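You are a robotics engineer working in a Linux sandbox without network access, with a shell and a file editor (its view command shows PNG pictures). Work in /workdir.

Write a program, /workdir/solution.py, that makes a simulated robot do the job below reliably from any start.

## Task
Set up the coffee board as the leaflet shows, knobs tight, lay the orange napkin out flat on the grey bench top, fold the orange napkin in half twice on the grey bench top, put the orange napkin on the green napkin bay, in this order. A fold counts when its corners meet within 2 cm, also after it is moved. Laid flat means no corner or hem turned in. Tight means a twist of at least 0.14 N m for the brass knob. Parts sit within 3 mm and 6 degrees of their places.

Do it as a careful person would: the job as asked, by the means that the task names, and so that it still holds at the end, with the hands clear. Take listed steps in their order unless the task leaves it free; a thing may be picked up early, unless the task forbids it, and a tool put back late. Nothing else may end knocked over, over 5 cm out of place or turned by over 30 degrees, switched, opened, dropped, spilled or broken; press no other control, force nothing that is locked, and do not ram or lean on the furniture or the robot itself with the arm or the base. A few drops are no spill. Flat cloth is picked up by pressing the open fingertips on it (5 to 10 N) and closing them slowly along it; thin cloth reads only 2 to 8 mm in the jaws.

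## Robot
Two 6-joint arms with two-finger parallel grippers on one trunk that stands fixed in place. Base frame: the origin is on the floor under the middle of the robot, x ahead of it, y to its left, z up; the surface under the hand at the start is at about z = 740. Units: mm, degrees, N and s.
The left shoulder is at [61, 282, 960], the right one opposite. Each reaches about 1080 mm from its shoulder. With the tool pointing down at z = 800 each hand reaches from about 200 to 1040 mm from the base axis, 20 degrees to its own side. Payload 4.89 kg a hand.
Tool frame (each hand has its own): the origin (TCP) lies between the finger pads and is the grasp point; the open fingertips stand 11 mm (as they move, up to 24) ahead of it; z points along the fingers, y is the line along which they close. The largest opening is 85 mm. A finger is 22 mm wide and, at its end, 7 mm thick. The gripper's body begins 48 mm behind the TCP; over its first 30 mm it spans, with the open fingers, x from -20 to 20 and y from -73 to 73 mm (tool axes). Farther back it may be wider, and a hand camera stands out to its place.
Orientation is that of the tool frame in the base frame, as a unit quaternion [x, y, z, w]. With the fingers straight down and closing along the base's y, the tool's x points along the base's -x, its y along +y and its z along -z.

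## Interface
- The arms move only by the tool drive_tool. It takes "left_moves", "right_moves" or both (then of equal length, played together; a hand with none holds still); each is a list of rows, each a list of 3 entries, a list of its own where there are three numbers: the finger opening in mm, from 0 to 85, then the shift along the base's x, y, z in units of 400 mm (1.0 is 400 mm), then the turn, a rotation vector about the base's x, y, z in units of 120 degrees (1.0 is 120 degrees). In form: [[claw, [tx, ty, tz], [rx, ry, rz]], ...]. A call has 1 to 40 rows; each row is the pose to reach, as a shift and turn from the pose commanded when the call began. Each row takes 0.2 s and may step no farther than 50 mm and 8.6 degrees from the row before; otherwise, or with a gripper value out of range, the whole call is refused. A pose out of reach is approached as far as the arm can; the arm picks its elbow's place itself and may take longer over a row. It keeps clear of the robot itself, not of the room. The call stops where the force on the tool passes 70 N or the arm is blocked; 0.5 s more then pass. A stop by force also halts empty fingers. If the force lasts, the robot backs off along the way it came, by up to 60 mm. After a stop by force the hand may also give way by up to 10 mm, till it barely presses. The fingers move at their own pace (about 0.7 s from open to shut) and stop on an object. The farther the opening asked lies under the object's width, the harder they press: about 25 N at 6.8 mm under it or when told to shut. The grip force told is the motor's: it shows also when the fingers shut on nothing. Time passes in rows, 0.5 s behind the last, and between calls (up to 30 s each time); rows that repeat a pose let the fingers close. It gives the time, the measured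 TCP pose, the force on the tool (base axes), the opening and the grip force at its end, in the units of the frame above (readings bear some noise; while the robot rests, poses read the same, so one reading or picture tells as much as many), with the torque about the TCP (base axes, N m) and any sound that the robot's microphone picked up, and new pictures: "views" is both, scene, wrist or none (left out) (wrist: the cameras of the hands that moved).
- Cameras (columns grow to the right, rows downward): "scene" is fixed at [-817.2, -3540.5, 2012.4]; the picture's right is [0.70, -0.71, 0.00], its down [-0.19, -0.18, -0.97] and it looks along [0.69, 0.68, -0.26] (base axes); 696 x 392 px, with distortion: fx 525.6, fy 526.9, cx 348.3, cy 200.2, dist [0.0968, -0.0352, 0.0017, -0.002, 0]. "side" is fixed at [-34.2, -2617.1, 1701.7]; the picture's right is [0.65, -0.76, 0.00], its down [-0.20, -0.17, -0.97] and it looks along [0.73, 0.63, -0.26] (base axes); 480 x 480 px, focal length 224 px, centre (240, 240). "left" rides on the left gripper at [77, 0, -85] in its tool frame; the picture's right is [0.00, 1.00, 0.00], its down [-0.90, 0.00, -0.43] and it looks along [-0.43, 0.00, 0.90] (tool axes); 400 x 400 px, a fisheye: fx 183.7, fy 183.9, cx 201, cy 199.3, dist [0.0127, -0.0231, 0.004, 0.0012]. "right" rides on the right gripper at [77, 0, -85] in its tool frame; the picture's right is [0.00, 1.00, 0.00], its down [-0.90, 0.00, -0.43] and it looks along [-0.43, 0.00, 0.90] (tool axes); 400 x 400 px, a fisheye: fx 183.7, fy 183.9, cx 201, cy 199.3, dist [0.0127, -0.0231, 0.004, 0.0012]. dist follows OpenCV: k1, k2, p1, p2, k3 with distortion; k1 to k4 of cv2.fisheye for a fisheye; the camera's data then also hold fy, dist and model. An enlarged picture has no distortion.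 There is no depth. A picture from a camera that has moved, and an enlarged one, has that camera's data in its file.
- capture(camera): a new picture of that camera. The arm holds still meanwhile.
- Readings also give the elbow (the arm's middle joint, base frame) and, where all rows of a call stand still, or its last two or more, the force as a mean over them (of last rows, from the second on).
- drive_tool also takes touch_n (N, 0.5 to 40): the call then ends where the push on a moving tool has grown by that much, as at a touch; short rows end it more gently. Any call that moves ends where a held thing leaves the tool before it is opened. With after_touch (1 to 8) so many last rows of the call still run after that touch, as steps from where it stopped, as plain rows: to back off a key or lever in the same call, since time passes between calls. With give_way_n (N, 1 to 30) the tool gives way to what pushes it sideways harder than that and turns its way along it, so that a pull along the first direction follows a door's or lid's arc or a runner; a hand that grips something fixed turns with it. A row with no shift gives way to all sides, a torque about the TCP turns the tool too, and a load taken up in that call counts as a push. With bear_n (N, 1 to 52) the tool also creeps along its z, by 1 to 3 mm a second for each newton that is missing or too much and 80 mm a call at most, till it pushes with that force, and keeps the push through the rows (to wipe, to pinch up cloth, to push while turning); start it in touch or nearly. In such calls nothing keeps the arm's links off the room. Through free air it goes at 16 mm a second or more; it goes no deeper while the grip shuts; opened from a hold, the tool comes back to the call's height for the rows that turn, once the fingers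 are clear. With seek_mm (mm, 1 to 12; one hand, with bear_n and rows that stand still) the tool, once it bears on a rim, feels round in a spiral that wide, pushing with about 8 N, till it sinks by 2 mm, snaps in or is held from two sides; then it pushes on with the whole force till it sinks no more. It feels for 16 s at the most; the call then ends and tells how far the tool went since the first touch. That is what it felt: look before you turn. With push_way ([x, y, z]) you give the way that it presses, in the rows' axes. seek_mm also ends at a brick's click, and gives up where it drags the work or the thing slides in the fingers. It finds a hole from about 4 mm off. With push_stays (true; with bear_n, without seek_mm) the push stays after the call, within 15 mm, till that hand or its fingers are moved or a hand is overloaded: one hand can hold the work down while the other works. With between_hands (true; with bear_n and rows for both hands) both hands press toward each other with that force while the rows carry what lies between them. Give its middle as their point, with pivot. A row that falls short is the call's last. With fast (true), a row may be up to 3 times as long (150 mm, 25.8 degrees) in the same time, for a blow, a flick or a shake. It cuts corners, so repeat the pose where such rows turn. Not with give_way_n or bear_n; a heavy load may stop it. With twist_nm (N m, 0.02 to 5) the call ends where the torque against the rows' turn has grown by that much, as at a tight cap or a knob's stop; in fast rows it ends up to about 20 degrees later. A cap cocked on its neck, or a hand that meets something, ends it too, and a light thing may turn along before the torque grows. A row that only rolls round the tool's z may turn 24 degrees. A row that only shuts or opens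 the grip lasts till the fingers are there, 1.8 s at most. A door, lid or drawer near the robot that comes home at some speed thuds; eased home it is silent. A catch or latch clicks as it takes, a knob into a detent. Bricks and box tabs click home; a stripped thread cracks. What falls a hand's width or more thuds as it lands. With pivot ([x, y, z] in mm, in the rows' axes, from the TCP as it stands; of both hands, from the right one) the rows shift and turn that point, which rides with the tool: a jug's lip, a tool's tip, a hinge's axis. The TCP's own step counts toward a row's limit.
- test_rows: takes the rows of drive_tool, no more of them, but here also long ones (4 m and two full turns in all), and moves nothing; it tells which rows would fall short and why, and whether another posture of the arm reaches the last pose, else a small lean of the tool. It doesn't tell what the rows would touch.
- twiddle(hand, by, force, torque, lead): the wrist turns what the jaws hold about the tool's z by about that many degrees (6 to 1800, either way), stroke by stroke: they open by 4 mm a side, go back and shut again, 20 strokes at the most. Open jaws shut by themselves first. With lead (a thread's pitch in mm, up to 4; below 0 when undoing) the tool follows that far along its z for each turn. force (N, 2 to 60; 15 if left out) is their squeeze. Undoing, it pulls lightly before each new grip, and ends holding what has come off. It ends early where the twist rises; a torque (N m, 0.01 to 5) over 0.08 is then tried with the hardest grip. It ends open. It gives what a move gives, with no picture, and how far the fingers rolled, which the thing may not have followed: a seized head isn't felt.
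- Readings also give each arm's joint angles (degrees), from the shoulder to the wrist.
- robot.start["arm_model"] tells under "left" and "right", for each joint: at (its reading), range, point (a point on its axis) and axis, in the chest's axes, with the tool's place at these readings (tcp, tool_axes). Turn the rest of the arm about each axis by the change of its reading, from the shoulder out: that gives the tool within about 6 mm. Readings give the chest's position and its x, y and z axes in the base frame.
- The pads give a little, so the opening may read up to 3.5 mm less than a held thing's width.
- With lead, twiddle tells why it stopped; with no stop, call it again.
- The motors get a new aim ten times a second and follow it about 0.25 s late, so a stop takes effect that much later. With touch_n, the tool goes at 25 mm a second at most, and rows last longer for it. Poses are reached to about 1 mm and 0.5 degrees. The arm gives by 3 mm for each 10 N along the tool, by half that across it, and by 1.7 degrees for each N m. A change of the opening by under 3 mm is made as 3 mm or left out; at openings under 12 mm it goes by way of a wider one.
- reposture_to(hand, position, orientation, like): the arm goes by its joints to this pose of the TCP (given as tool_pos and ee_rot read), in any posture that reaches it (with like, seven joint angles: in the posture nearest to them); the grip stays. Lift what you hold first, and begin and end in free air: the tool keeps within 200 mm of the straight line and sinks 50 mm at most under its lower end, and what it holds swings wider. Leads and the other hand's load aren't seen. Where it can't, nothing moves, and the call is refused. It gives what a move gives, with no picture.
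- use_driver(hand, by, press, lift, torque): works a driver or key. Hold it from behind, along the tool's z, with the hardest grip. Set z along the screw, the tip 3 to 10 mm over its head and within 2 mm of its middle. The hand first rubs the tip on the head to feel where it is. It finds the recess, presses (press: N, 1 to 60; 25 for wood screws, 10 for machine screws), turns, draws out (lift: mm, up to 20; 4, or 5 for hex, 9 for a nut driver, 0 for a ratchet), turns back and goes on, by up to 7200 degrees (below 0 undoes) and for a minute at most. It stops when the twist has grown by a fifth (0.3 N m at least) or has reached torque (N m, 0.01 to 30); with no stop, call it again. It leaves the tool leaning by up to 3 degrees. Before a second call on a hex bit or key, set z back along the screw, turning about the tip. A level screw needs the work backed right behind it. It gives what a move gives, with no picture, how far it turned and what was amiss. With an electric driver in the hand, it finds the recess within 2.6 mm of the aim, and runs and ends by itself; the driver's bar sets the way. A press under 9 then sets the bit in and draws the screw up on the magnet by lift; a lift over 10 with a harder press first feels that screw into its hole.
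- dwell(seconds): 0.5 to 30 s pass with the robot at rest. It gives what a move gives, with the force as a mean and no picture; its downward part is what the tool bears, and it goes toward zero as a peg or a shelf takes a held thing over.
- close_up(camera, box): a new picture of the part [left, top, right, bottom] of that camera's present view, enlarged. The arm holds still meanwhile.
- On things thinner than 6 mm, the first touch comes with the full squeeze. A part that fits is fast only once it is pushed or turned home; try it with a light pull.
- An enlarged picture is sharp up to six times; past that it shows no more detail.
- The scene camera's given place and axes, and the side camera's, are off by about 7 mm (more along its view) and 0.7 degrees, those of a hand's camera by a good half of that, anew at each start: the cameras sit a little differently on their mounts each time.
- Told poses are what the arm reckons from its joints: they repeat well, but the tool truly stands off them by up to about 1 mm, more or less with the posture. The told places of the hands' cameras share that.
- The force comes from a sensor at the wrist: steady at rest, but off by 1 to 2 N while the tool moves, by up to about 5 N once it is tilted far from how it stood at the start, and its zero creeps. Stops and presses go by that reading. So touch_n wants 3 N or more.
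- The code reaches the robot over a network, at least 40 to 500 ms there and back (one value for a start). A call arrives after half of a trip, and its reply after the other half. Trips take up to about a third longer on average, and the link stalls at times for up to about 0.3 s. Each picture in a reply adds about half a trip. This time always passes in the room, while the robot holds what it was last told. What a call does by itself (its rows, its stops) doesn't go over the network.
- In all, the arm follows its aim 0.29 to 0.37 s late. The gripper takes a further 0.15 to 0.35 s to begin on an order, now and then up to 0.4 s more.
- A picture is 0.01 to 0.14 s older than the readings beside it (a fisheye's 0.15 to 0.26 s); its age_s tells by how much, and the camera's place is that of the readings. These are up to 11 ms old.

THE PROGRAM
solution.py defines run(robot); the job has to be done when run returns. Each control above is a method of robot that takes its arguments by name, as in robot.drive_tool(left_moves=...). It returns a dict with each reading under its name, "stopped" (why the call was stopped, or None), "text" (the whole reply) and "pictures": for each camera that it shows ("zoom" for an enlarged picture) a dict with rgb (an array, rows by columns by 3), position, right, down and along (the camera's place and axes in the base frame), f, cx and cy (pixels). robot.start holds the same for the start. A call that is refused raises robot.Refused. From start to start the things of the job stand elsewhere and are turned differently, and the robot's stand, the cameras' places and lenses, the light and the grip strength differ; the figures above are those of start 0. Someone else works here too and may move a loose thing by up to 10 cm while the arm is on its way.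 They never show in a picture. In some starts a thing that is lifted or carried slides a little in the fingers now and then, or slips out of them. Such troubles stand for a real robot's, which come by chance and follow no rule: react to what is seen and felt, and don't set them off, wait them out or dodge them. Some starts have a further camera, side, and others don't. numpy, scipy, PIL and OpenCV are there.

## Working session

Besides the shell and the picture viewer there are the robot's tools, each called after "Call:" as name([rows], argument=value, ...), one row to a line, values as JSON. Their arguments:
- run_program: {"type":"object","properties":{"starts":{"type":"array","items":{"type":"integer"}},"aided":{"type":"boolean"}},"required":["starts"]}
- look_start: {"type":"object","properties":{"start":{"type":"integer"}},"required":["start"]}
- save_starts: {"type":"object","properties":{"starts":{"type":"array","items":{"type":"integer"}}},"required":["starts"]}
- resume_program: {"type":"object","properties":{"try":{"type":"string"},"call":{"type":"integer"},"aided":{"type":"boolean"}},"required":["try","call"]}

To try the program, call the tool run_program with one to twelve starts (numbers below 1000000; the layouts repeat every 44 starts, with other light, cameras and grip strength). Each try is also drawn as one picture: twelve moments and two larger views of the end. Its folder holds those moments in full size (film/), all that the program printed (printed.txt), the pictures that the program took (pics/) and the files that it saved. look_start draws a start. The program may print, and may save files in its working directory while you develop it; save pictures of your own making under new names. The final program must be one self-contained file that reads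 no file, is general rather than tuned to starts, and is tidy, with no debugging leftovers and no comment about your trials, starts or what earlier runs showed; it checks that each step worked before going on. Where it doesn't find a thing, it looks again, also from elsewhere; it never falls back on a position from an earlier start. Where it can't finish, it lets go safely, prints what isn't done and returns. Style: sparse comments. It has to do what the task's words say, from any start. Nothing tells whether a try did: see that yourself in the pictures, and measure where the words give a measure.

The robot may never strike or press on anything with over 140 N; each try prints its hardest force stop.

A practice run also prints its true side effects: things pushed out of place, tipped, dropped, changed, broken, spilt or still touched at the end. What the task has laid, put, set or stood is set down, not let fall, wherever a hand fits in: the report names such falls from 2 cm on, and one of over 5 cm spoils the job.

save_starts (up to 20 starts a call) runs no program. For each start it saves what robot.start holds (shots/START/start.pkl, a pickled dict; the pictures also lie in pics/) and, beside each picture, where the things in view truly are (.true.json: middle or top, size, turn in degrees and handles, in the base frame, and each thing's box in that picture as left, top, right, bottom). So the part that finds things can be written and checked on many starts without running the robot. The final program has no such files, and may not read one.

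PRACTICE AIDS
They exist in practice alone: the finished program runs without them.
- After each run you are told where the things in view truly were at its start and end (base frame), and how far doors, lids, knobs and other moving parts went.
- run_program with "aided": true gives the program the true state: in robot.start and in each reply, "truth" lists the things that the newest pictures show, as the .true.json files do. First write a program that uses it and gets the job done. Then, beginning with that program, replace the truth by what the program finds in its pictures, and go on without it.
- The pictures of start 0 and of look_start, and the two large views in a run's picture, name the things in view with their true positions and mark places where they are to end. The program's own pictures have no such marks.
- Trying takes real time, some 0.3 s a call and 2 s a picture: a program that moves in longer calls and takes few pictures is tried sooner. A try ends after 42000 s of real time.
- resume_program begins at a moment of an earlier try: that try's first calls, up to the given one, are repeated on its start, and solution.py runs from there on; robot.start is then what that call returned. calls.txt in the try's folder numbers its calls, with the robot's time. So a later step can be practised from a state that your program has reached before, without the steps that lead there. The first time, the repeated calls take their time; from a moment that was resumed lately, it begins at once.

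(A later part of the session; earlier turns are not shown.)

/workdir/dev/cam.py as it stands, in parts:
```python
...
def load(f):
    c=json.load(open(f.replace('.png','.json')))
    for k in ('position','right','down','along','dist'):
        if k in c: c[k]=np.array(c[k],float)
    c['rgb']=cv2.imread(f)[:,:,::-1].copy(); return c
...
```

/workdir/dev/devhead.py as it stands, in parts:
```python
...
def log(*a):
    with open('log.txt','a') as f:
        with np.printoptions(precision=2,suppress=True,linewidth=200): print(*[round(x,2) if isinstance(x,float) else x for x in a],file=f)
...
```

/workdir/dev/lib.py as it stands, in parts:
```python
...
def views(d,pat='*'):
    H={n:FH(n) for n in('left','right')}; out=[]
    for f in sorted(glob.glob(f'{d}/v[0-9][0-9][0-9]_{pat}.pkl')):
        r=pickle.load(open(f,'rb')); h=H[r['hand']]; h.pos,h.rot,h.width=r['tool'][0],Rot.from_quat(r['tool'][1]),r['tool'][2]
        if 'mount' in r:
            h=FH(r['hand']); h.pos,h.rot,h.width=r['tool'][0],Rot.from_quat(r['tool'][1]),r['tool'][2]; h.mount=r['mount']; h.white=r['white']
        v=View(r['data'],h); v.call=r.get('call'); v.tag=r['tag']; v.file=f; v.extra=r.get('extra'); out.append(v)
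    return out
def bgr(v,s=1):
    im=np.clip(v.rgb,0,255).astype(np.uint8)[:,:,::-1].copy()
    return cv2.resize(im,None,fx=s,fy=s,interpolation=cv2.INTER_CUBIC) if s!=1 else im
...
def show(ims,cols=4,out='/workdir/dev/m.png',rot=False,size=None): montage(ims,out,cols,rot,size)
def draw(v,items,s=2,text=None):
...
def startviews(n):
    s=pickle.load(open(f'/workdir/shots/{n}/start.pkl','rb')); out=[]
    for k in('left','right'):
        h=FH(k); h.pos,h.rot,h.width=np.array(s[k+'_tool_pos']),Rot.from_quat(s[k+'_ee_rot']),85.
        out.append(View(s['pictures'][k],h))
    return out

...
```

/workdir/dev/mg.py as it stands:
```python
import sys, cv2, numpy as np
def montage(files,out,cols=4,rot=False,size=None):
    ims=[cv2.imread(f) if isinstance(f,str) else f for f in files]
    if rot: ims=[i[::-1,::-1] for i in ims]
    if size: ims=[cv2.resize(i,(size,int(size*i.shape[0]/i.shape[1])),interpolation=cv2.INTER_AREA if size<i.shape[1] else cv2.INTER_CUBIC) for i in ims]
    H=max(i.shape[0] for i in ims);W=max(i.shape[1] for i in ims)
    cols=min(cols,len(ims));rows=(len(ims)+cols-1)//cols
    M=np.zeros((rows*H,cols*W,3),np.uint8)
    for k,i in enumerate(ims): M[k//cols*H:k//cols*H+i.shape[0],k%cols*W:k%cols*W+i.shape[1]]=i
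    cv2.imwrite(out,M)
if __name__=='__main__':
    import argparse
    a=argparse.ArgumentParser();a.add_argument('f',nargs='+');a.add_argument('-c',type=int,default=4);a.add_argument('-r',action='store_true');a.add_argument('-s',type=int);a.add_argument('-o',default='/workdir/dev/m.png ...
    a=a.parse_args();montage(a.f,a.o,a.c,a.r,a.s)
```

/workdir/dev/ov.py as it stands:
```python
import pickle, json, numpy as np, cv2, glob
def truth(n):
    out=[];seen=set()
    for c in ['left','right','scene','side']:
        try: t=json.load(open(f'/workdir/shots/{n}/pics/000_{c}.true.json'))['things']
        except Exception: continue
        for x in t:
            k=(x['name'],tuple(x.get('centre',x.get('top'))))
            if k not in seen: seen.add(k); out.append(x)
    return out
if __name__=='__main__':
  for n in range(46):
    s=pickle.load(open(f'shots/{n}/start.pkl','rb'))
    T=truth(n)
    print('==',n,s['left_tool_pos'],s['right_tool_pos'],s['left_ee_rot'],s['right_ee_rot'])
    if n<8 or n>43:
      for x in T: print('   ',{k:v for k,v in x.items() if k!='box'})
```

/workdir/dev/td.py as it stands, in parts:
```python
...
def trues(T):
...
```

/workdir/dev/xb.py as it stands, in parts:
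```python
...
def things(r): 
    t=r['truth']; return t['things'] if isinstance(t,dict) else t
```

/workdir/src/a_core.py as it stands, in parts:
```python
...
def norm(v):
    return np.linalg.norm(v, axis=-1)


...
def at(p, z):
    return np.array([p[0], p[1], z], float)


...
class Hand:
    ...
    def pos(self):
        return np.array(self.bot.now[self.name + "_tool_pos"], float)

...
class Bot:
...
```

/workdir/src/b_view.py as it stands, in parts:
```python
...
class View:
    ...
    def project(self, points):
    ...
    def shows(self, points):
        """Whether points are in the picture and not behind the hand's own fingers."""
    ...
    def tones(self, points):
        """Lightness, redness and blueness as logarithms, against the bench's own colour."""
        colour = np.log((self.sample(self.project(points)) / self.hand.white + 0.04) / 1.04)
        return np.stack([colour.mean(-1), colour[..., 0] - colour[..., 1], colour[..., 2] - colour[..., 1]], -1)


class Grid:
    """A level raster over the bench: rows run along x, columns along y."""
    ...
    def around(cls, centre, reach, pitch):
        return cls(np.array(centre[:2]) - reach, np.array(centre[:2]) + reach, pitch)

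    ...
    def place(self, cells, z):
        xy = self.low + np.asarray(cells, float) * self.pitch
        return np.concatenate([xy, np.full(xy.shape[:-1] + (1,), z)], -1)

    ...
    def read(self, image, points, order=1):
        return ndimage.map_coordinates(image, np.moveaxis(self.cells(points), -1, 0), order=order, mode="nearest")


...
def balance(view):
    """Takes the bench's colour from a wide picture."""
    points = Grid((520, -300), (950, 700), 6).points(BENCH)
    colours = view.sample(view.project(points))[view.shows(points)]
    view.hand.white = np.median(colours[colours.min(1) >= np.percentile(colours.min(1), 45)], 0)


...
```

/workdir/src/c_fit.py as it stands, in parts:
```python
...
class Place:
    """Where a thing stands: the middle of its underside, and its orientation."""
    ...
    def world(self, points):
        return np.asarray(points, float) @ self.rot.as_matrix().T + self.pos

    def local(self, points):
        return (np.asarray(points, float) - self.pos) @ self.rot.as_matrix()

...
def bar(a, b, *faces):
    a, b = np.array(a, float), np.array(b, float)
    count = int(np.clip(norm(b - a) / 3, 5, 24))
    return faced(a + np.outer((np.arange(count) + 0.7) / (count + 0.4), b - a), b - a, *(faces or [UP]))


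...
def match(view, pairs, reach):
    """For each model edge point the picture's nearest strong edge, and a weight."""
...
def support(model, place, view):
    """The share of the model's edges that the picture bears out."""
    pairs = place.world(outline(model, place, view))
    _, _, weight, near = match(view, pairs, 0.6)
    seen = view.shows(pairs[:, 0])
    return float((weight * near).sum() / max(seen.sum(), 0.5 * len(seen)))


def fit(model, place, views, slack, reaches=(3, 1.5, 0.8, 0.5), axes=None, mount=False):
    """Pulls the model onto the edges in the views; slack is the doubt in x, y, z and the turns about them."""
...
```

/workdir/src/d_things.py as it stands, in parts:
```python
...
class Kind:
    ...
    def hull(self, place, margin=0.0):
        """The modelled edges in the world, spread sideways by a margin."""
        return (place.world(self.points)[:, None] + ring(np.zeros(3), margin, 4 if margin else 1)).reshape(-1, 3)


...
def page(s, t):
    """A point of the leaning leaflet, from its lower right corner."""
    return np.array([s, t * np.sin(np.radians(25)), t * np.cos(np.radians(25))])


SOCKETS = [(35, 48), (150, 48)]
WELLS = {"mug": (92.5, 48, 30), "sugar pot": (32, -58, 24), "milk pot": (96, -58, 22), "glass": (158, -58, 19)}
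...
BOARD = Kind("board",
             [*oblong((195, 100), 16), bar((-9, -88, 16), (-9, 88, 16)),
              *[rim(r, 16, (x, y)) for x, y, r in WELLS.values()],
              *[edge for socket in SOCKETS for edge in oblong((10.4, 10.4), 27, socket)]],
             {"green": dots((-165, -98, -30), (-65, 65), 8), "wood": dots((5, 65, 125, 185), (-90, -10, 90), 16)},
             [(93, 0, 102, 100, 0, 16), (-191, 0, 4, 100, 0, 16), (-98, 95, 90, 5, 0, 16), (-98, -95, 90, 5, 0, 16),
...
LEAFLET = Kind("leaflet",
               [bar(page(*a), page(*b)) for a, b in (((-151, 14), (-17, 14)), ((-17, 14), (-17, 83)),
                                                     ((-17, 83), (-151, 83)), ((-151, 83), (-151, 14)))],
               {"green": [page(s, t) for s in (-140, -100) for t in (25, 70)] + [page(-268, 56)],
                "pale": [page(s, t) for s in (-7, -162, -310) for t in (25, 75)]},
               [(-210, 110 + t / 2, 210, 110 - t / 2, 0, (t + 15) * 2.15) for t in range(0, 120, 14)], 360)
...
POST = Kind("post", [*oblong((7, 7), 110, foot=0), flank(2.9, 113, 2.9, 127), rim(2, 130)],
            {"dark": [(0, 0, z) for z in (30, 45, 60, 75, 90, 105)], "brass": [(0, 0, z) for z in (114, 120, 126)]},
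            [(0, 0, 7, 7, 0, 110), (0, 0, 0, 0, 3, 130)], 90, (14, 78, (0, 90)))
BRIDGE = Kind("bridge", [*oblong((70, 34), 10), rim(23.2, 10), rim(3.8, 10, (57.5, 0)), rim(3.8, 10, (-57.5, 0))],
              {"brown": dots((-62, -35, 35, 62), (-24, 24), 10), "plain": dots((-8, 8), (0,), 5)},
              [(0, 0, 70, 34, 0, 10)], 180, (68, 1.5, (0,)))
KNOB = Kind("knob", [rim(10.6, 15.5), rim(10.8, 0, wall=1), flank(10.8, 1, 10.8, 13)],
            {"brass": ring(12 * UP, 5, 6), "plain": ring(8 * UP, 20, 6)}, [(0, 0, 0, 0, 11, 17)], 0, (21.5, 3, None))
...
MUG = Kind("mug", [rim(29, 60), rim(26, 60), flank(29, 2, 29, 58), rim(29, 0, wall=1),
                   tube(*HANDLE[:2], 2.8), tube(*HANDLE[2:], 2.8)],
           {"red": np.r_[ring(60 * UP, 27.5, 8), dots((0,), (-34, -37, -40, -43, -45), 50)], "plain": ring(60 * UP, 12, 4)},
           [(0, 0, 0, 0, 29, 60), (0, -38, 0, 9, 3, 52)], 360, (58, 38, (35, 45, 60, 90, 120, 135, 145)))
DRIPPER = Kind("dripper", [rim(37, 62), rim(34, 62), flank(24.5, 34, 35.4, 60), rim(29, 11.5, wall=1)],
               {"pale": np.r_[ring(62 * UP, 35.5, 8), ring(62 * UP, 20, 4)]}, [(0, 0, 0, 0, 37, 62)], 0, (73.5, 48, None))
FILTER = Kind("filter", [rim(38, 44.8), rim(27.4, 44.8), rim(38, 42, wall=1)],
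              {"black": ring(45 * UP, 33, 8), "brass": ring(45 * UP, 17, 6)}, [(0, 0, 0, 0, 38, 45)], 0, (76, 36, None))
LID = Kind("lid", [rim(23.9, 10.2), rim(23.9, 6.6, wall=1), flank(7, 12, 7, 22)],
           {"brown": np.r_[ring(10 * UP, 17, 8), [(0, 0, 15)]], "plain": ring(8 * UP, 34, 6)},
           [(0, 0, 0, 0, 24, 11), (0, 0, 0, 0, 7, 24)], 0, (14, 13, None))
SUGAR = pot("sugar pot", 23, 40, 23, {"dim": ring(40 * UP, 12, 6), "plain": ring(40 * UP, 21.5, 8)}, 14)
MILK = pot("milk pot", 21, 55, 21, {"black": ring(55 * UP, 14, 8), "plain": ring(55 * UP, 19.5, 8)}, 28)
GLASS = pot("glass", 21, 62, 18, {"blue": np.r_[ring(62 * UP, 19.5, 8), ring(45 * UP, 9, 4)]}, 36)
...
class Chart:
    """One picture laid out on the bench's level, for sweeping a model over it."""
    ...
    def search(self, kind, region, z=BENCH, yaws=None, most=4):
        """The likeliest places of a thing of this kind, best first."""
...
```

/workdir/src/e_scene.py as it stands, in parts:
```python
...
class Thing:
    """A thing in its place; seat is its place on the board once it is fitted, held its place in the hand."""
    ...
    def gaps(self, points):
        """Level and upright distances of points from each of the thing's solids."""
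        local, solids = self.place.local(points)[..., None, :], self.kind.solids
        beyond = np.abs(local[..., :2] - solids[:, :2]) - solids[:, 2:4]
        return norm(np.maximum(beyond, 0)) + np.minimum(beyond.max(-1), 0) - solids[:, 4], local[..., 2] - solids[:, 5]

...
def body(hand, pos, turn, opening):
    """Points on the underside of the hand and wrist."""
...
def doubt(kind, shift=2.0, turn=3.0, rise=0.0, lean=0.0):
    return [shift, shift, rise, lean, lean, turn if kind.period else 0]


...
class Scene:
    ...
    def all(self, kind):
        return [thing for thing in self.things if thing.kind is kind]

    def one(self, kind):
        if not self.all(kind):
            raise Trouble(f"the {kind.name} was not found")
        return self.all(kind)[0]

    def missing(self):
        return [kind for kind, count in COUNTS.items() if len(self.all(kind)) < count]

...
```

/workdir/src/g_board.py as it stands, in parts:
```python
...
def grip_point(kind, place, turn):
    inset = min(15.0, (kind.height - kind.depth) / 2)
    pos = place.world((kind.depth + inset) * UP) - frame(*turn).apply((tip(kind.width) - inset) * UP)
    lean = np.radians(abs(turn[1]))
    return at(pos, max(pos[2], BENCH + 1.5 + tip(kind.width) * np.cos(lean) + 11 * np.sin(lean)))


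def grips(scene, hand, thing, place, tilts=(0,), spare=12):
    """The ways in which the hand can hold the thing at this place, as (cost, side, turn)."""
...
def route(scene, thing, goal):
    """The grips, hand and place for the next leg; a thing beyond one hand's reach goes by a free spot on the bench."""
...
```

View /workdir/dev/m.png

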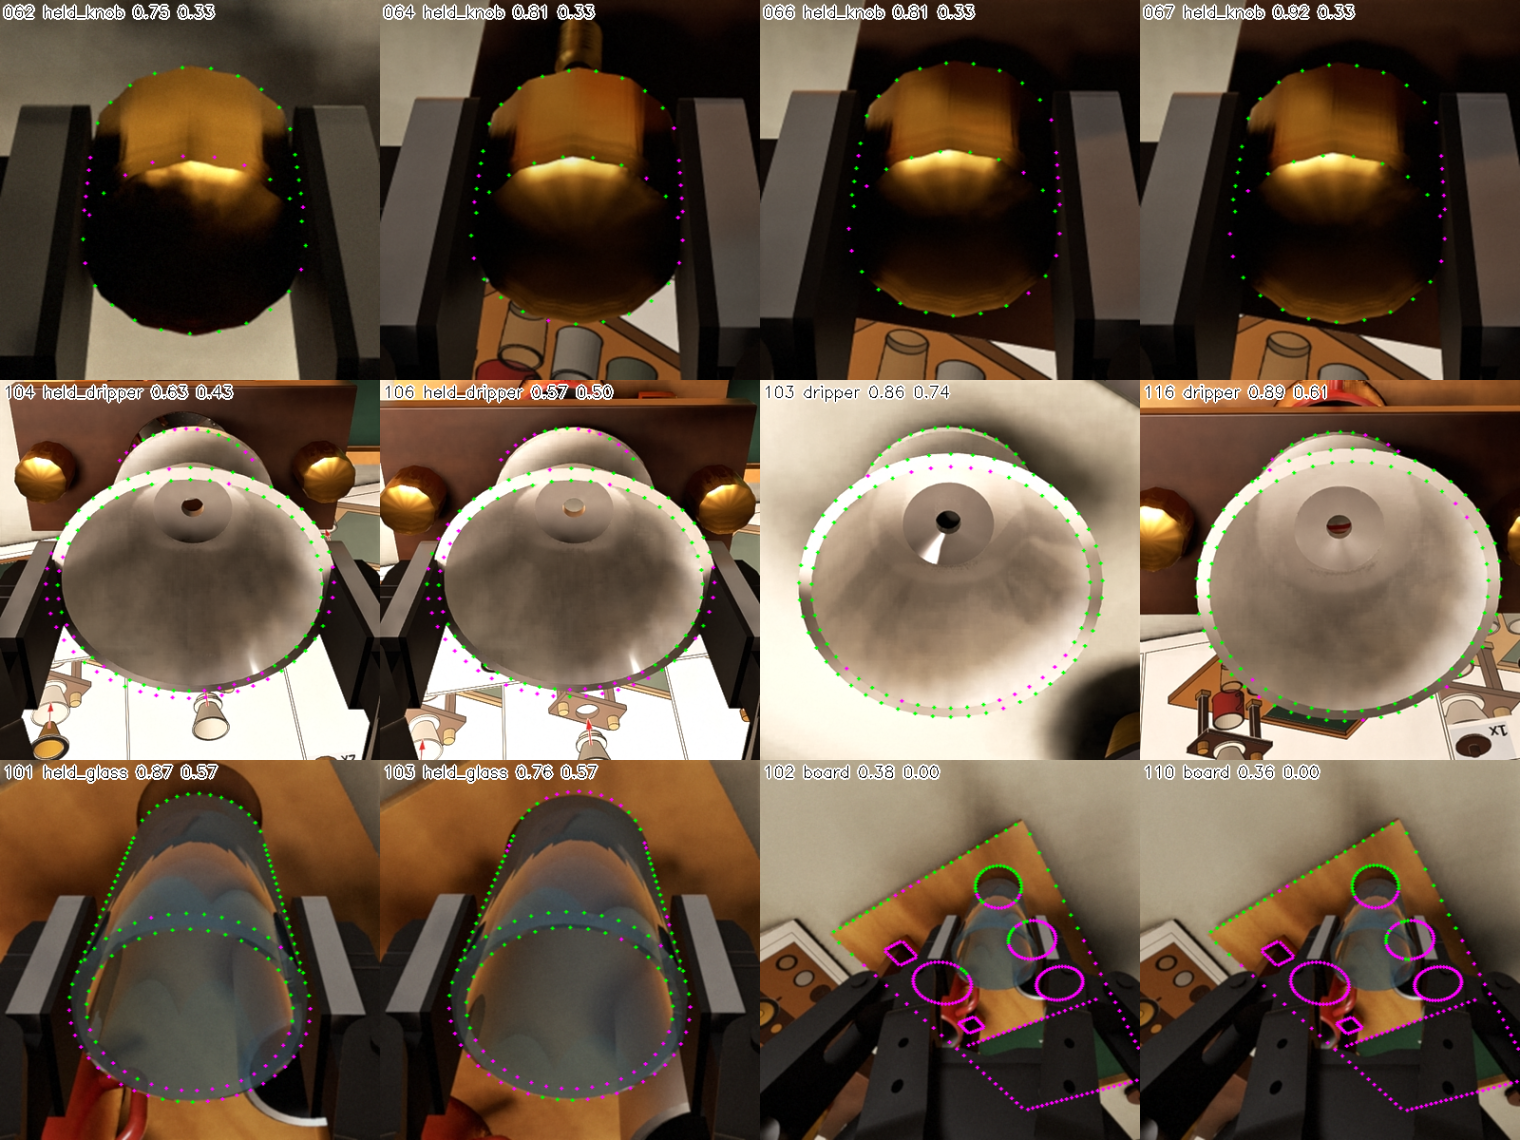

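```bash
cd /workdir; cat > dev/t3.py <<'E'
exec(open('/workdir/dev/td.py').read().split("if __name__")[0])
L={}
for n in range(44):
    TT=trues(truth(n)); b=TT[BOARD][0]; best=[]
    for v in startviews(n):
        balance(v); ch=Chart(v,Grid((600,-520),(1300,850),2.0))
        c=ch.search(LEAFLET,Grid((780,-350),(1050,400),3.0),yaws=np.arange(-115,-64,5.),most=1)
        best+=c
    s,p=max(best,key=lambda c:c[0]); L[n]=(p.pos,p.yaw); print(n,round(s,2),b.local(p.pos)[:2].astype(int),round(p.yaw-b.yaw),end=' | ')
pickle.dump(L,open('dev/leaflets.pkl','wb'))
E
python3 dev/t3.py; cat > dev/t1.py <<'E'
exec(open('/workdir/dev/lib.py').read())
ims=[]
for v in views('runs/016_start0','scan'):
    p=Place((586,404,740))
    if v.shows(SUGAR.hull(p)).mean()<.6: continue
    ch=Chart(v,Grid(Scene.AREA.low - 40, (1300, 930), 2.0)); c=ch.search(SUGAR,Scene.AREA,most=12)
    print([(round(float(s),2),*q.pos[:2].astype(int).tolist()) for s,q in c[:7]],ch.search(SUGAR,Grid.around(p.pos,6,3.),most=1)[0][0], {k:v.tones(p.world(x)).mean(0) for k,x in SUGAR.spots.items()})
    x,y=v.project(p.pos).astype(int); ims.append(cv2.resize(cv2.getRectSubPix(bgr(v),(100,100),(int(x),int(y))),None,fx=3,fy=3))
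show(ims,6)
E
python3 dev/t1.py; grep check runs/016_start0/log.txt | awk '$NF>0.4 && $(NF-1)>0.4' | head -30 | cut -c1-70 | paste - - 
```

```text
0 0.27 [-14  38] 23 | 1 0.37 [235 126] -14 | 2 0.26 [11 29] 21 | 3 0.41 [296 165] 7 | 4 0.31 [82 22] 16 | 5 0.28 [-13  33] 12 | 6 0.34 [12 36] 18 | 7 0.23 [330 217] 11 | 8 0.42 [293 139] -8 | 9 0.31 [-19  17] 18 | 10 0.39 [269 194] 12 | 11 0.15 [380 203] 7 | 12 0.36 [10 26] 16 | 13 0.25 [-17  56] 16 | 14 0.64 [255 156] -7 | 15 0.71 [365 166] 0 | 16 0.24 [-32 100] 21 | 17 0.58 [239 174] 7 | 18 0.44 [248 158] -3 | 19 0.41 [258 196] 9 | 20 0.4 [222 141] -5 | 21 0.8 [249 178] 5 | 22 0.23 [188 152] -20 | 23 0.12 [230 142] -2 | 24 0.28 [-18  37] 20 | 25 0.17 [149 176] 0 | 26 0.25 [309 145] -3 | 27 0.2 [-21  97] 22 | 28 0.16 [35 95] 24 | 29 0.23 [-37  93] 19 | 30 0.17 [245 132] -23 | 31 0.17 [262 247] 17 | 32 0.22 [271 124] -14 | 33 1.05 [198 169] 2 | 34 0.33 [322 173] 2 | 35 0.38 [419 122] -4 | 36 0.26 [10 34] 19 | 37 0.26 [ 5 29] 17 | 38 0.18 [225 210] -14 | 39 0.33 [279 131] -10 | 40 0.24 [405 154] 1 | 41 0.32 [235 154] -5 | 42 0.17 [220 159] -1 | 43 0.11 [246 148] -5 | [(0.76, 592, 408), (0.67, 922, 291), (0.66, 1000, 297), (0.56, 571, 123), (0.55, 553, 90), (0.54, 1006, 135), (0.46, 652, 630)] 0.74899024 {'dim': array([-0.43,  0.07, -0.  ], dtype=float32), 'plain': array([-0.25,  0.01,  0.02], dtype=float32)}
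[(0.8, 586, 402), (0.64, 928, 291), (0.6, 1015, 312), (0.59, 904, 285), (0.49, 427, 111), (0.46, 556, 90), (0.45, 1027, 153)] 0.7085979 {'dim': array([-0.84,  0.08, -0.04], dtype=float32), 'plain': array([-0.53,  0.  , -0.  ], dtype=float32)}
[(0.63, 535, 222), (0.61, 652, 612), (0.46, 427, 309), (0.44, 433, 345), (0.4, 400, 387), (0.4, 1108, 657), (0.38, 400, 282)] 0.1771702 {'dim': array([ 0.11, -0.02,  0.11], dtype=float32), 'plain': array([-0.06, -0.03,  0.07], dtype=float32)}
[(0.81, 586, 402), (0.71, 583, 366), (0.58, 1057, -9), (0.57, 556, 99), (0.55, 547, 141), (0.49, 556, 78), (0.45, 403, 15)] 0.8204328 {'dim': array([-0.46,  0.06, -0.08], dtype=float32), 'plain': array([-0.19,  0.  , -0.02], dtype=float32)}
[(0.62, 553, 84), (0.56, 919, 288), (0.53, 586, 402), (0.52, 649, 624), (0.39, 1006, 132), (0.38, 1000, 294), (0.37, 910, 681)] 0.49337888 {'dim': array([-0.24,  0.06,  0.  ], dtype=float32), 'plain': array([-0.17, -0.01,  0.01], dtype=float32)}
[(0.65, 652, 609), (0.6, 535, 225), (0.58, 925, 282), (0.56, 1024, 81), (0.56, 1114, 258), (0.54, 901, 294), (0.53, 562, 492)] 0.45985997 {'dim': array([-0.17,  0.02,  0.06], dtype=float32), 'plain': array([-0.17, -0.03,  0.06], dtype=float32)}
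[(0.83, 586, 405), (0.71, 589, 375), (0.64, 928, 297), (0.57, 1009, 330), (0.54, 1057, -60), (0.54, 1045, -45), (0.51, 460, 39)] 0.8165083 {'dim': array([-0.53,  0.06, -0.02], dtype=float32), 'plain': array([-0.22, -0.01,  0.03], dtype=float32)}
[(0.81, 586, 405), (0.73, 1006, -12), (0.69, 601, 366), (0.69, 1114, 24), (0.67, 568, 162), (0.61, 577, 81), (0.51, 1027, -66)] 0.81693006 {'dim': array([-0.65,  0.08, -0.1 ], dtype=float32), 'plain': array([-0.31,  0.02, -0.04], dtype=float32)}
[(0.73, 586, 402), (0.62, 559, 84), (0.59, 931, 288), (0.52, 1042, 132), (0.51, 901, 288), (0.49, 1024, 294), (0.48, 550, 114)] 0.6763414 {'dim': array([-0.41,  0.07, -0.  ], dtype=float32), 'plain': array([-0.37,  0.01, -0.  ], dtype=float32)}
[(0.9, 586, 405), (0.87, 583, 435), (0.64, 529, 240), (0.58, 538, 219), (0.54, 655, 603), (0.5, 412, 447), (0.49, 928, 270)] 0.91444933 {'dim': array([-0.63,  0.08, -0.03], dtype=float32), 'plain': array([-0.23, -0.01,  0.03], dtype=float32)}
[(0.86, 586, 402), (0.72, 580, 366), (0.58, 562, 99), (0.57, 1072, -12), (0.53, 550, 24), (0.52, 550, 75), (0.46, 541, 144)] 0.83012176 {'dim': array([-0.51,  0.06, -0.09], dtype=float32), 'plain': array([-0.22, -0.01, -0.02], dtype=float32)}
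   check board [760.58 268.46 740.  ] -93.5 0.9 1.0	   check bridge [825.13 -72.01 740.  ] 82.5 0.96 1.0
   check filter [587.06 300.09 740.  ] 0.0 0.92 0.83	   check mug [648.78 606.82 740.  ] -36.2 0.78 1.0
   check glass [547.4   20.39 740.  ] 0.0 0.87 1.0	   check lid [558.42 483.17 740.  ] 0.0 0.83 0.89
   check milk pot [584.66 397.35 740.  ] 0.0 0.45 0.87	   check dripper [535.32 179.43 740.  ] 0.0 0.89 0.82
   check post holder [ 747.19 -239.63  740.  ] 81.6 0.82 0.75	   check knob [ 763.86 -371.49  740.  ] 0.0 0.62 0.97
   check knob [ 647.81 -250.42  740.  ] 0.0 0.7 1.0	   check post [ 743.17 -267.14  746.  ] 81.6 0.72 0.83
   check post [ 751.22 -211.76  746.  ] 81.7 0.77 0.95	   check post [ 550.79 -219.76  740.  ] -3.2 0.96 0.83
   check post [ 743.22 -266.74  746.  ] 81.7 0.82 0.57	   check post [ 550.59 -260.77  740.  ] 87.0 0.96 0.83
   check mug [649.3  606.94 740.  ] 141.8 0.96 0.5	   check mug [649.41 606.82 740.  ] 141.8 0.83 0.65
   check mug [801.67 169.43 748.  ] -92.7 0.87 0.85	   check bridge [825.44 -71.8  740.  ] 82.4 0.82 0.46
   check bridge [802.46 168.68 858.  ] -93.5 0.7 0.5	   check knob [ 764.41 -370.92  740.  ] 0.0 0.76 0.5
   check knob [798.48 112.7  868.  ] -93.0 0.69 0.5	   check dripper [535.68 180.58 740.  ] 0.0 0.88 0.7
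   check filter [587.7  300.04 740.  ] 0.0 0.9 0.67	   check filter [802.45 169.52 876.  ] -93.0 0.78 0.67
```

View /workdir/dev/m.png

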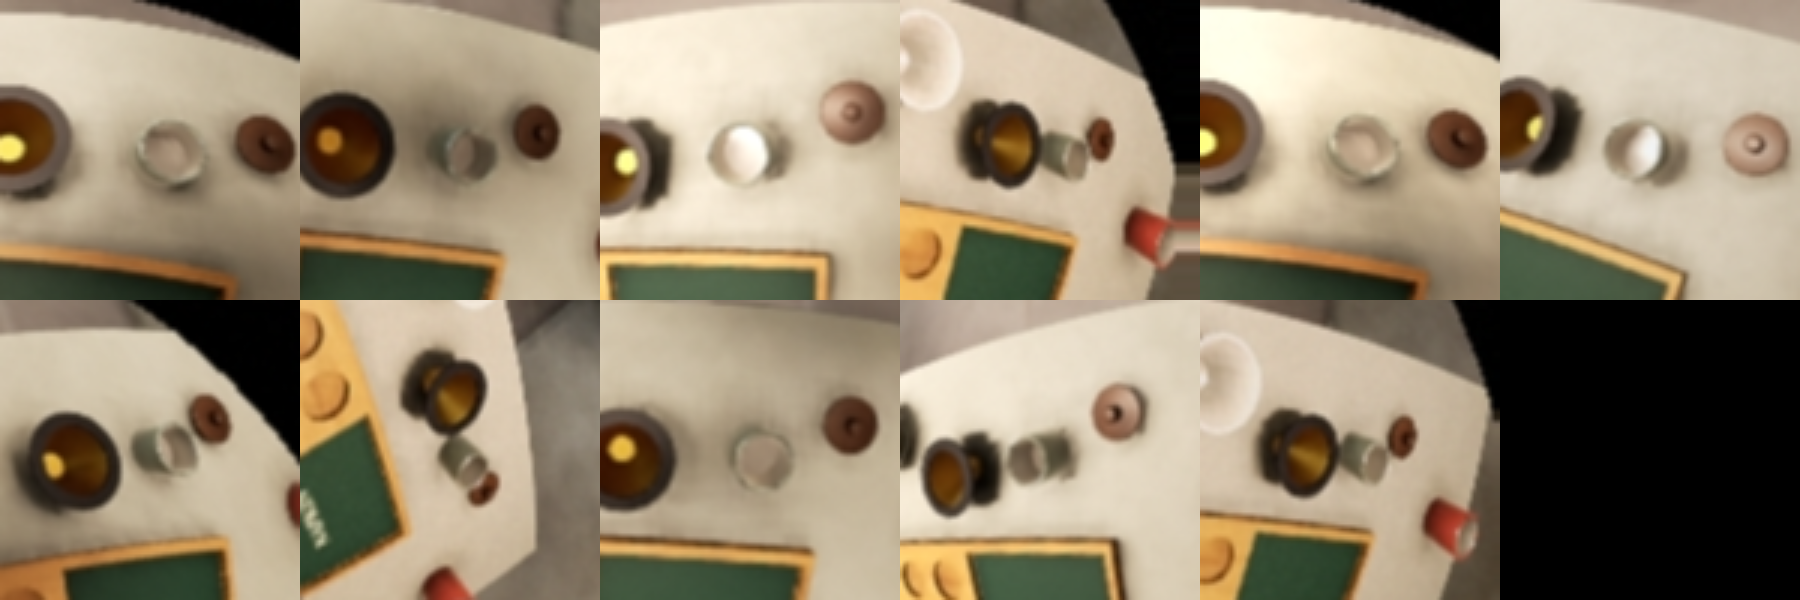

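```bash
cd /workdir; cat > dev/reach.py <<'E'
exec(open('/workdir/dev/td.py').read().split("if __name__")[0])
LL=pickle.load(open('dev/leaflets.pkl','rb'))
class FR: pass
def scene_of(n):
    r=FR(); r.start=pickle.load(open(f'shots/{n}/start.pkl','rb')); sc=Scene(Bot(r)); T=truth(n); TT=trues(T); nm={t['name']:t for t in T}
    sc.things=[Thing(k,p) for k,ps in TT.items() for p in ps]; b=TT[BOARD][0]
    p,y=LL[n]; l=b.local(p); lf=Place(p,y) if 115<l[1]<220 and 180<l[0]<420 and abs(y-b.yaw)<15 else b*Place((260,150,0))
    sc.things.append(Thing(LEAFLET,lf)); sc.fronts=[nm['grey bench top']['top'][0]-355]
    C=np.array(nm['orange napkin'].get('corners',nm['orange napkin']['own_corners'])); sc.cloth=np.array([np.dot(w,C) for w in np.random.dirichlet([.7]*4,80)])
    return sc
if __name__=='__main__':
  for n in map(int,sys.argv[1:]):
    sc=scene_of(n); b=sc.one(BOARD).place; out=[]
    if sc.missing(): out.append('unseen '+str([k.name for k in sc.missing()]))
    steps=[(t,at(s,8)) for t,s in zip(sorted(sc.all(POST),key=lambda p:-p.place.pos[1]),SOCKETS)]+[(t,at(WELLS['mug'],8)) for t in sc.all(MUG)]+[(t,at(WELLS['mug'],118)) for t in sc.all(BRIDGE)]+[(t,at(s,134)) for t,s in zip(sc.all(KNOB),SOCKETS)]+[(t,at(WELLS['mug'],z)) for k,z in ((DRIPPER,116),(FILTER,136)) for t in sc.all(k)]+[(t,at(WELLS[k.name],8)) for k in (SUGAR,MILK,GLASS) for t in sc.all(k)]+[(t,at(WELLS['sugar pot'],42)) for t in sc.all(LID)]
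    for t,s in steps:
        g=b*Place(s)
        try:
            a,p,h,rest=route(sc,t,g)
            if a[1]: out.append(f'{t.kind.name} tilt {a[1]}')
        except Trouble:
            out.append(f'FAIL {t.kind.name} {t.place.pos[:2].astype(int)} yaw {t.place.yaw:.0f} takes {[len(grips(sc,h,t,t.place,(0,15,-15,30,-30,42,-42))) for h in sc.bot.hands]} puts {[len(grips(sc,h,t,g,spare=25)) for h in sc.bot.hands]}')
        t.place=g
    if out: print(n,out,flush=True)
E
time (python3 dev/reach.py $(seq 0 21) > /tmp/r1 & python3 dev/reach.py $(seq 22 43) > /tmp/r2; wait); cat /tmp/r1 /tmp/r2; grep 'check leaf' runs/016_start6/log.txt | tail -3;grep 'check' runs/016_start6/log.txt | awk '$NF>0.4 && $(NF-1)>0.4' | cut -c1-70 | paste - -
```

```text
1 ['knob tilt 30']
4 ['FAIL bridge [ 996 -164] yaw -122 takes [0, 4] puts [2, 0]']
6 ['knob tilt 30']
9 ['knob tilt 15']
10 ['post tilt 30', 'post tilt 15']
12 ['bridge tilt -15']
13 ['bridge tilt 30', 'knob tilt 15']
15 ['post tilt 15', 'knob tilt 15']
17 ['knob tilt 15']
20 ['knob tilt 15']
22 ['knob tilt 15']
25 ['knob tilt 30']
26 ['knob tilt 15']
29 ['knob tilt 30']
30 ['post tilt 15']
31 ["unseen ['knob']", 'post tilt 15']
34 ['post tilt 15']
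35 ['FAIL bridge [787  24] yaw -92 takes [0, 0] puts [2, 0]']
37 ['knob tilt 42']
41 ['bridge tilt 15']
42 ['knob tilt 15']
   check leaflet [934.03  13.54 740.  ] -84.5 0.54 0.36
   check leaflet [925.3   12.69 740.  ] -86.5 0.52 0.35
   check leaflet [621.15 351.4  740.  ] -108.2 0.15 0.8
   check board [744.54 375.44 740.  ] -92.2 0.85 0.99	   check leaflet [927.93  13.57 740.  ] -87.0 0.53 0.43
   check bridge [811.85  67.62 740.  ] 76.2 0.91 1.0	   check filter [572.07 386.97 740.  ] 0.0 0.89 1.0
   check mug [528.34 500.6  740.  ] 16.4 0.69 1.0	   check dripper [536.34 273.66 740.  ] 0.0 0.86 0.98
   check lid [570.19 613.9  740.  ] 0.0 0.92 1.0	   check milk pot [568.45  64.88 740.  ] 0.0 0.78 0.62
   check sugar pot [665.79 677.66 740.  ] 0.0 0.74 1.0	   check glass [555.54 174.85 740.  ] 0.0 0.8 1.0
   check post holder [818.87 -98.11 740.  ] 62.5 0.88 0.75	   check knob [1003.35 -119.82  740.  ] 0.0 0.75 1.0
   check post [ 805.86 -123.02  746.  ] 62.6 0.82 0.83	   check post [831.6  -73.31 746.  ] 62.6 0.8 0.83
   check knob [ 890.82 -323.5   740.  ] 0.0 0.71 1.0	
real	0m58.613s
user	1m47.656s
sys	0m0.267s
```

```bash
cd /workdir; cat > dev/t1.py <<'E'
exec(open('/workdir/dev/reach.py').read().split("if __name__")[0])
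sc=scene_of(35); b=sc.one(BRIDGE); h=sc.bot.right
for y in (-92,88):
  P=body(h,grip_point(BRIDGE,b.place,(y,0)),(y,0),82)
  print([(t.kind.name,t.place.pos[:2].astype(int).tolist(),round(np.maximum(t.gaps(P)[0],4*t.gaps(P)[1]).min(),1)) for t in sc.things if np.maximum(t.gaps(P)[0],4*t.gaps(P)[1]).min()<15])
import re
rows={}
for d in glob.glob('runs/016_start*'):
    n=int(d.split('start')[1]); TT=trues(truth(n))
    for l in open(d+'/log.txt'):
        if l.startswith('front'): break
        m=re.match(r'   check (.*) \[\s*(\S+)\s+(\S+)\s+(\S+)\s*\] (\S+) (\S+) (\S+)',l)
        if m and m[1]!='leaflet':
            k=KINDS[m[1].replace(' ','_')]; p=np.array([float(m[2]),float(m[3])])
            ok=min([norm(p-q.pos[:2]) for q in TT.get(k,[])]+[99])<(8 if k is BOARD else 3.5)
            rows.setdefault(k.name,[[],[]])[int(ok)].append((float(m[6]),float(m[7])))
for k,(f,t) in rows.items(): print(k,'TRUE',sorted(t)[:4],'mincol',min(c for _,c in t),'FALSE',sorted(f)[-3:])
ims=[]
E2=LEAFLET.edges+[bar(page(-150,0),page(0,0)),bar(page(-80,16),page(-80,81))]
for d in sorted(glob.glob('runs/016_start*')):
    v=views(d,'leaflet')[0]; pl=Place(v.extra[0],Rot.from_quat(v.extra[1])); pl=fit(E2,pl,[v],doubt(LEAFLET,4,3),(5,3,2,1.2,.7)); ims.append(draw(v,[(E2,pl)],1,f'{support(E2,pl,v):.2f}'))
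show(ims,4,size=380)
E
python3 dev/t1.py
```

```text
Traceback (most recent call last):
  File "/workdir/dev/t1.py", line 1, in <module>
    exec(open('/workdir/dev/reach.py').read().split("if __name__")[0])
    ~~~~^^^^^^^^^^^^^^^^^^^^^^^^^^^^^^^^^^^^^^^^^^^^^^^^^^^^^^^^^^^^^^
  File "<string>", line 1
    exec(open('/workdir/dev/td.py').read().split("
                                                 ^
SyntaxError: unterminated string literal (detected at line 1)
```

View /workdir/dev/m.png

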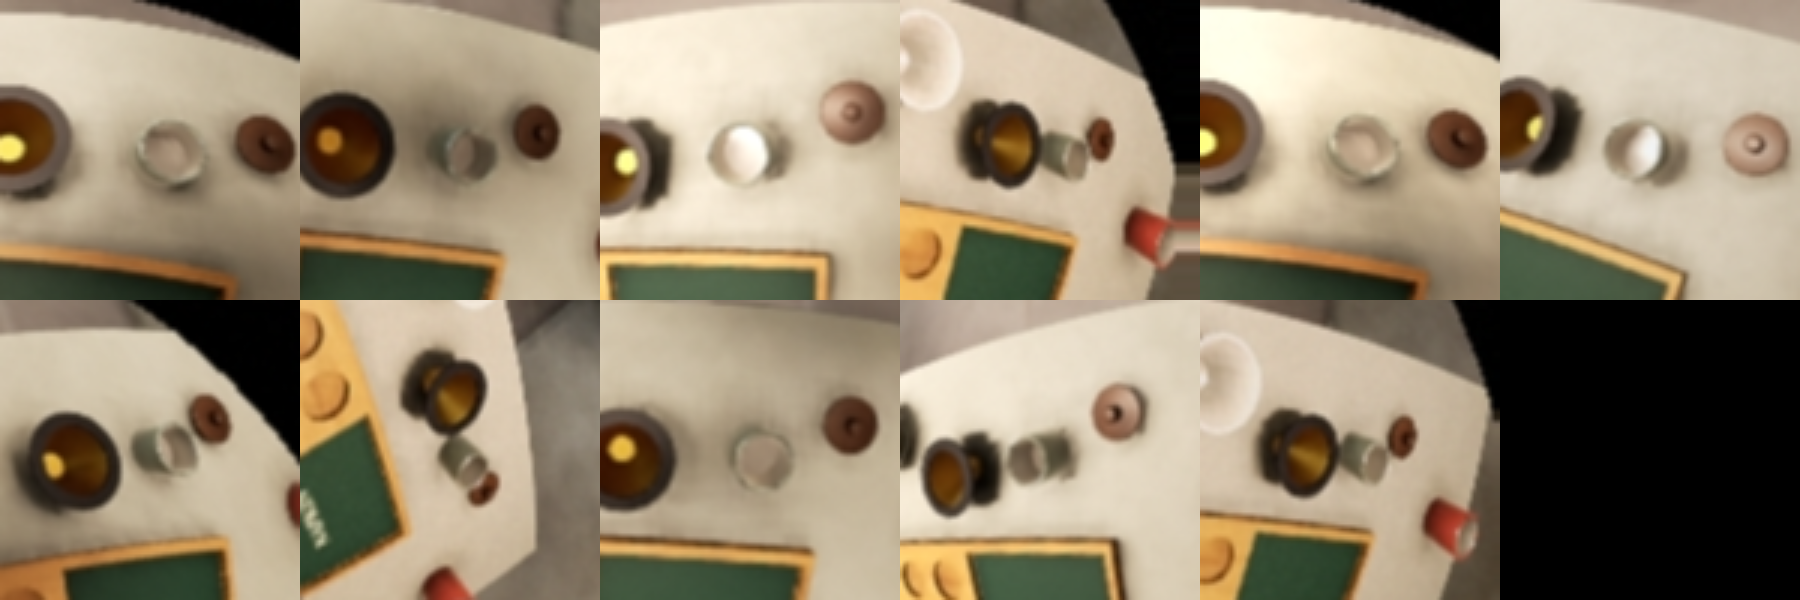

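```bash
cd /workdir; sed -i '1s/.*/exec(open("\/workdir\/dev\/reach.py").read().split("\\nif __name__")[0])/' dev/t1.py; python3 dev/t1.py
```

```text
[('bridge', [787, 24], np.float64(7.0)), ('leaflet', [837, -107], np.float64(0.5))]
[('bridge', [787, 24], np.float64(7.0)), ('leaflet', [837, -107], np.float64(0.5))]
board TRUE [(0.85, 0.99), (0.88, 0.88), (0.88, 0.98), (0.88, 1.0)] mincol 0.88 FALSE []
bridge TRUE [(0.83, 1.0), (0.85, 1.0), (0.91, 1.0), (0.93, 1.0)] mincol 0.94 FALSE [(0.21, 0.77), (0.22, 0.82)]
filter TRUE [(0.83, 0.35), (0.88, 1.0), (0.89, 0.89), (0.89, 1.0)] mincol 0.33 FALSE []
mug TRUE [(0.69, 1.0), (0.72, 0.91), (0.76, 0.95), (0.78, 1.0)] mincol 0.86 FALSE []
glass TRUE [(0.79, 1.0), (0.8, 1.0), (0.8, 1.0), (0.8, 1.0)] mincol 0.8 FALSE []
dripper TRUE [(0.29, 0.65), (0.72, 1.0), (0.83, 0.92), (0.86, 0.98)] mincol 0.57 FALSE [(0.17, 0.7)]
lid TRUE [(0.79, 1.0), (0.83, 0.89), (0.85, 1.0), (0.87, 1.0)] mincol 0.89 FALSE []
milk pot TRUE [(0.76, 0.62), (0.78, 0.62), (0.78, 0.62), (0.84, 0.88)] mincol 0.62 FALSE [(0.28, 0.81), (0.29, 0.8), (0.45, 0.87)]
sugar pot TRUE [(0.74, 1.0), (0.74, 1.0), (0.75, 1.0), (0.81, 1.0)] mincol 1.0 FALSE [(0.36, 0.54), (0.39, 0.56), (0.5, 0.23)]
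post holder TRUE [(0.71, 0.5), (0.82, 0.75), (0.84, 0.75), (0.88, 0.5)] mincol 0.5 FALSE [(0.22, 0.65)]
knob TRUE [(0.6, 1.0), (0.62, 0.97), (0.63, 0.5), (0.64, 0.83)] mincol 0.5 FALSE [(0.32, 0.63), (0.35, 0.33), (0.39, 0.18)]
post TRUE [(0.72, 0.83), (0.75, 0.0), (0.77, 0.83), (0.77, 0.95)] mincol 0.0 FALSE []
```

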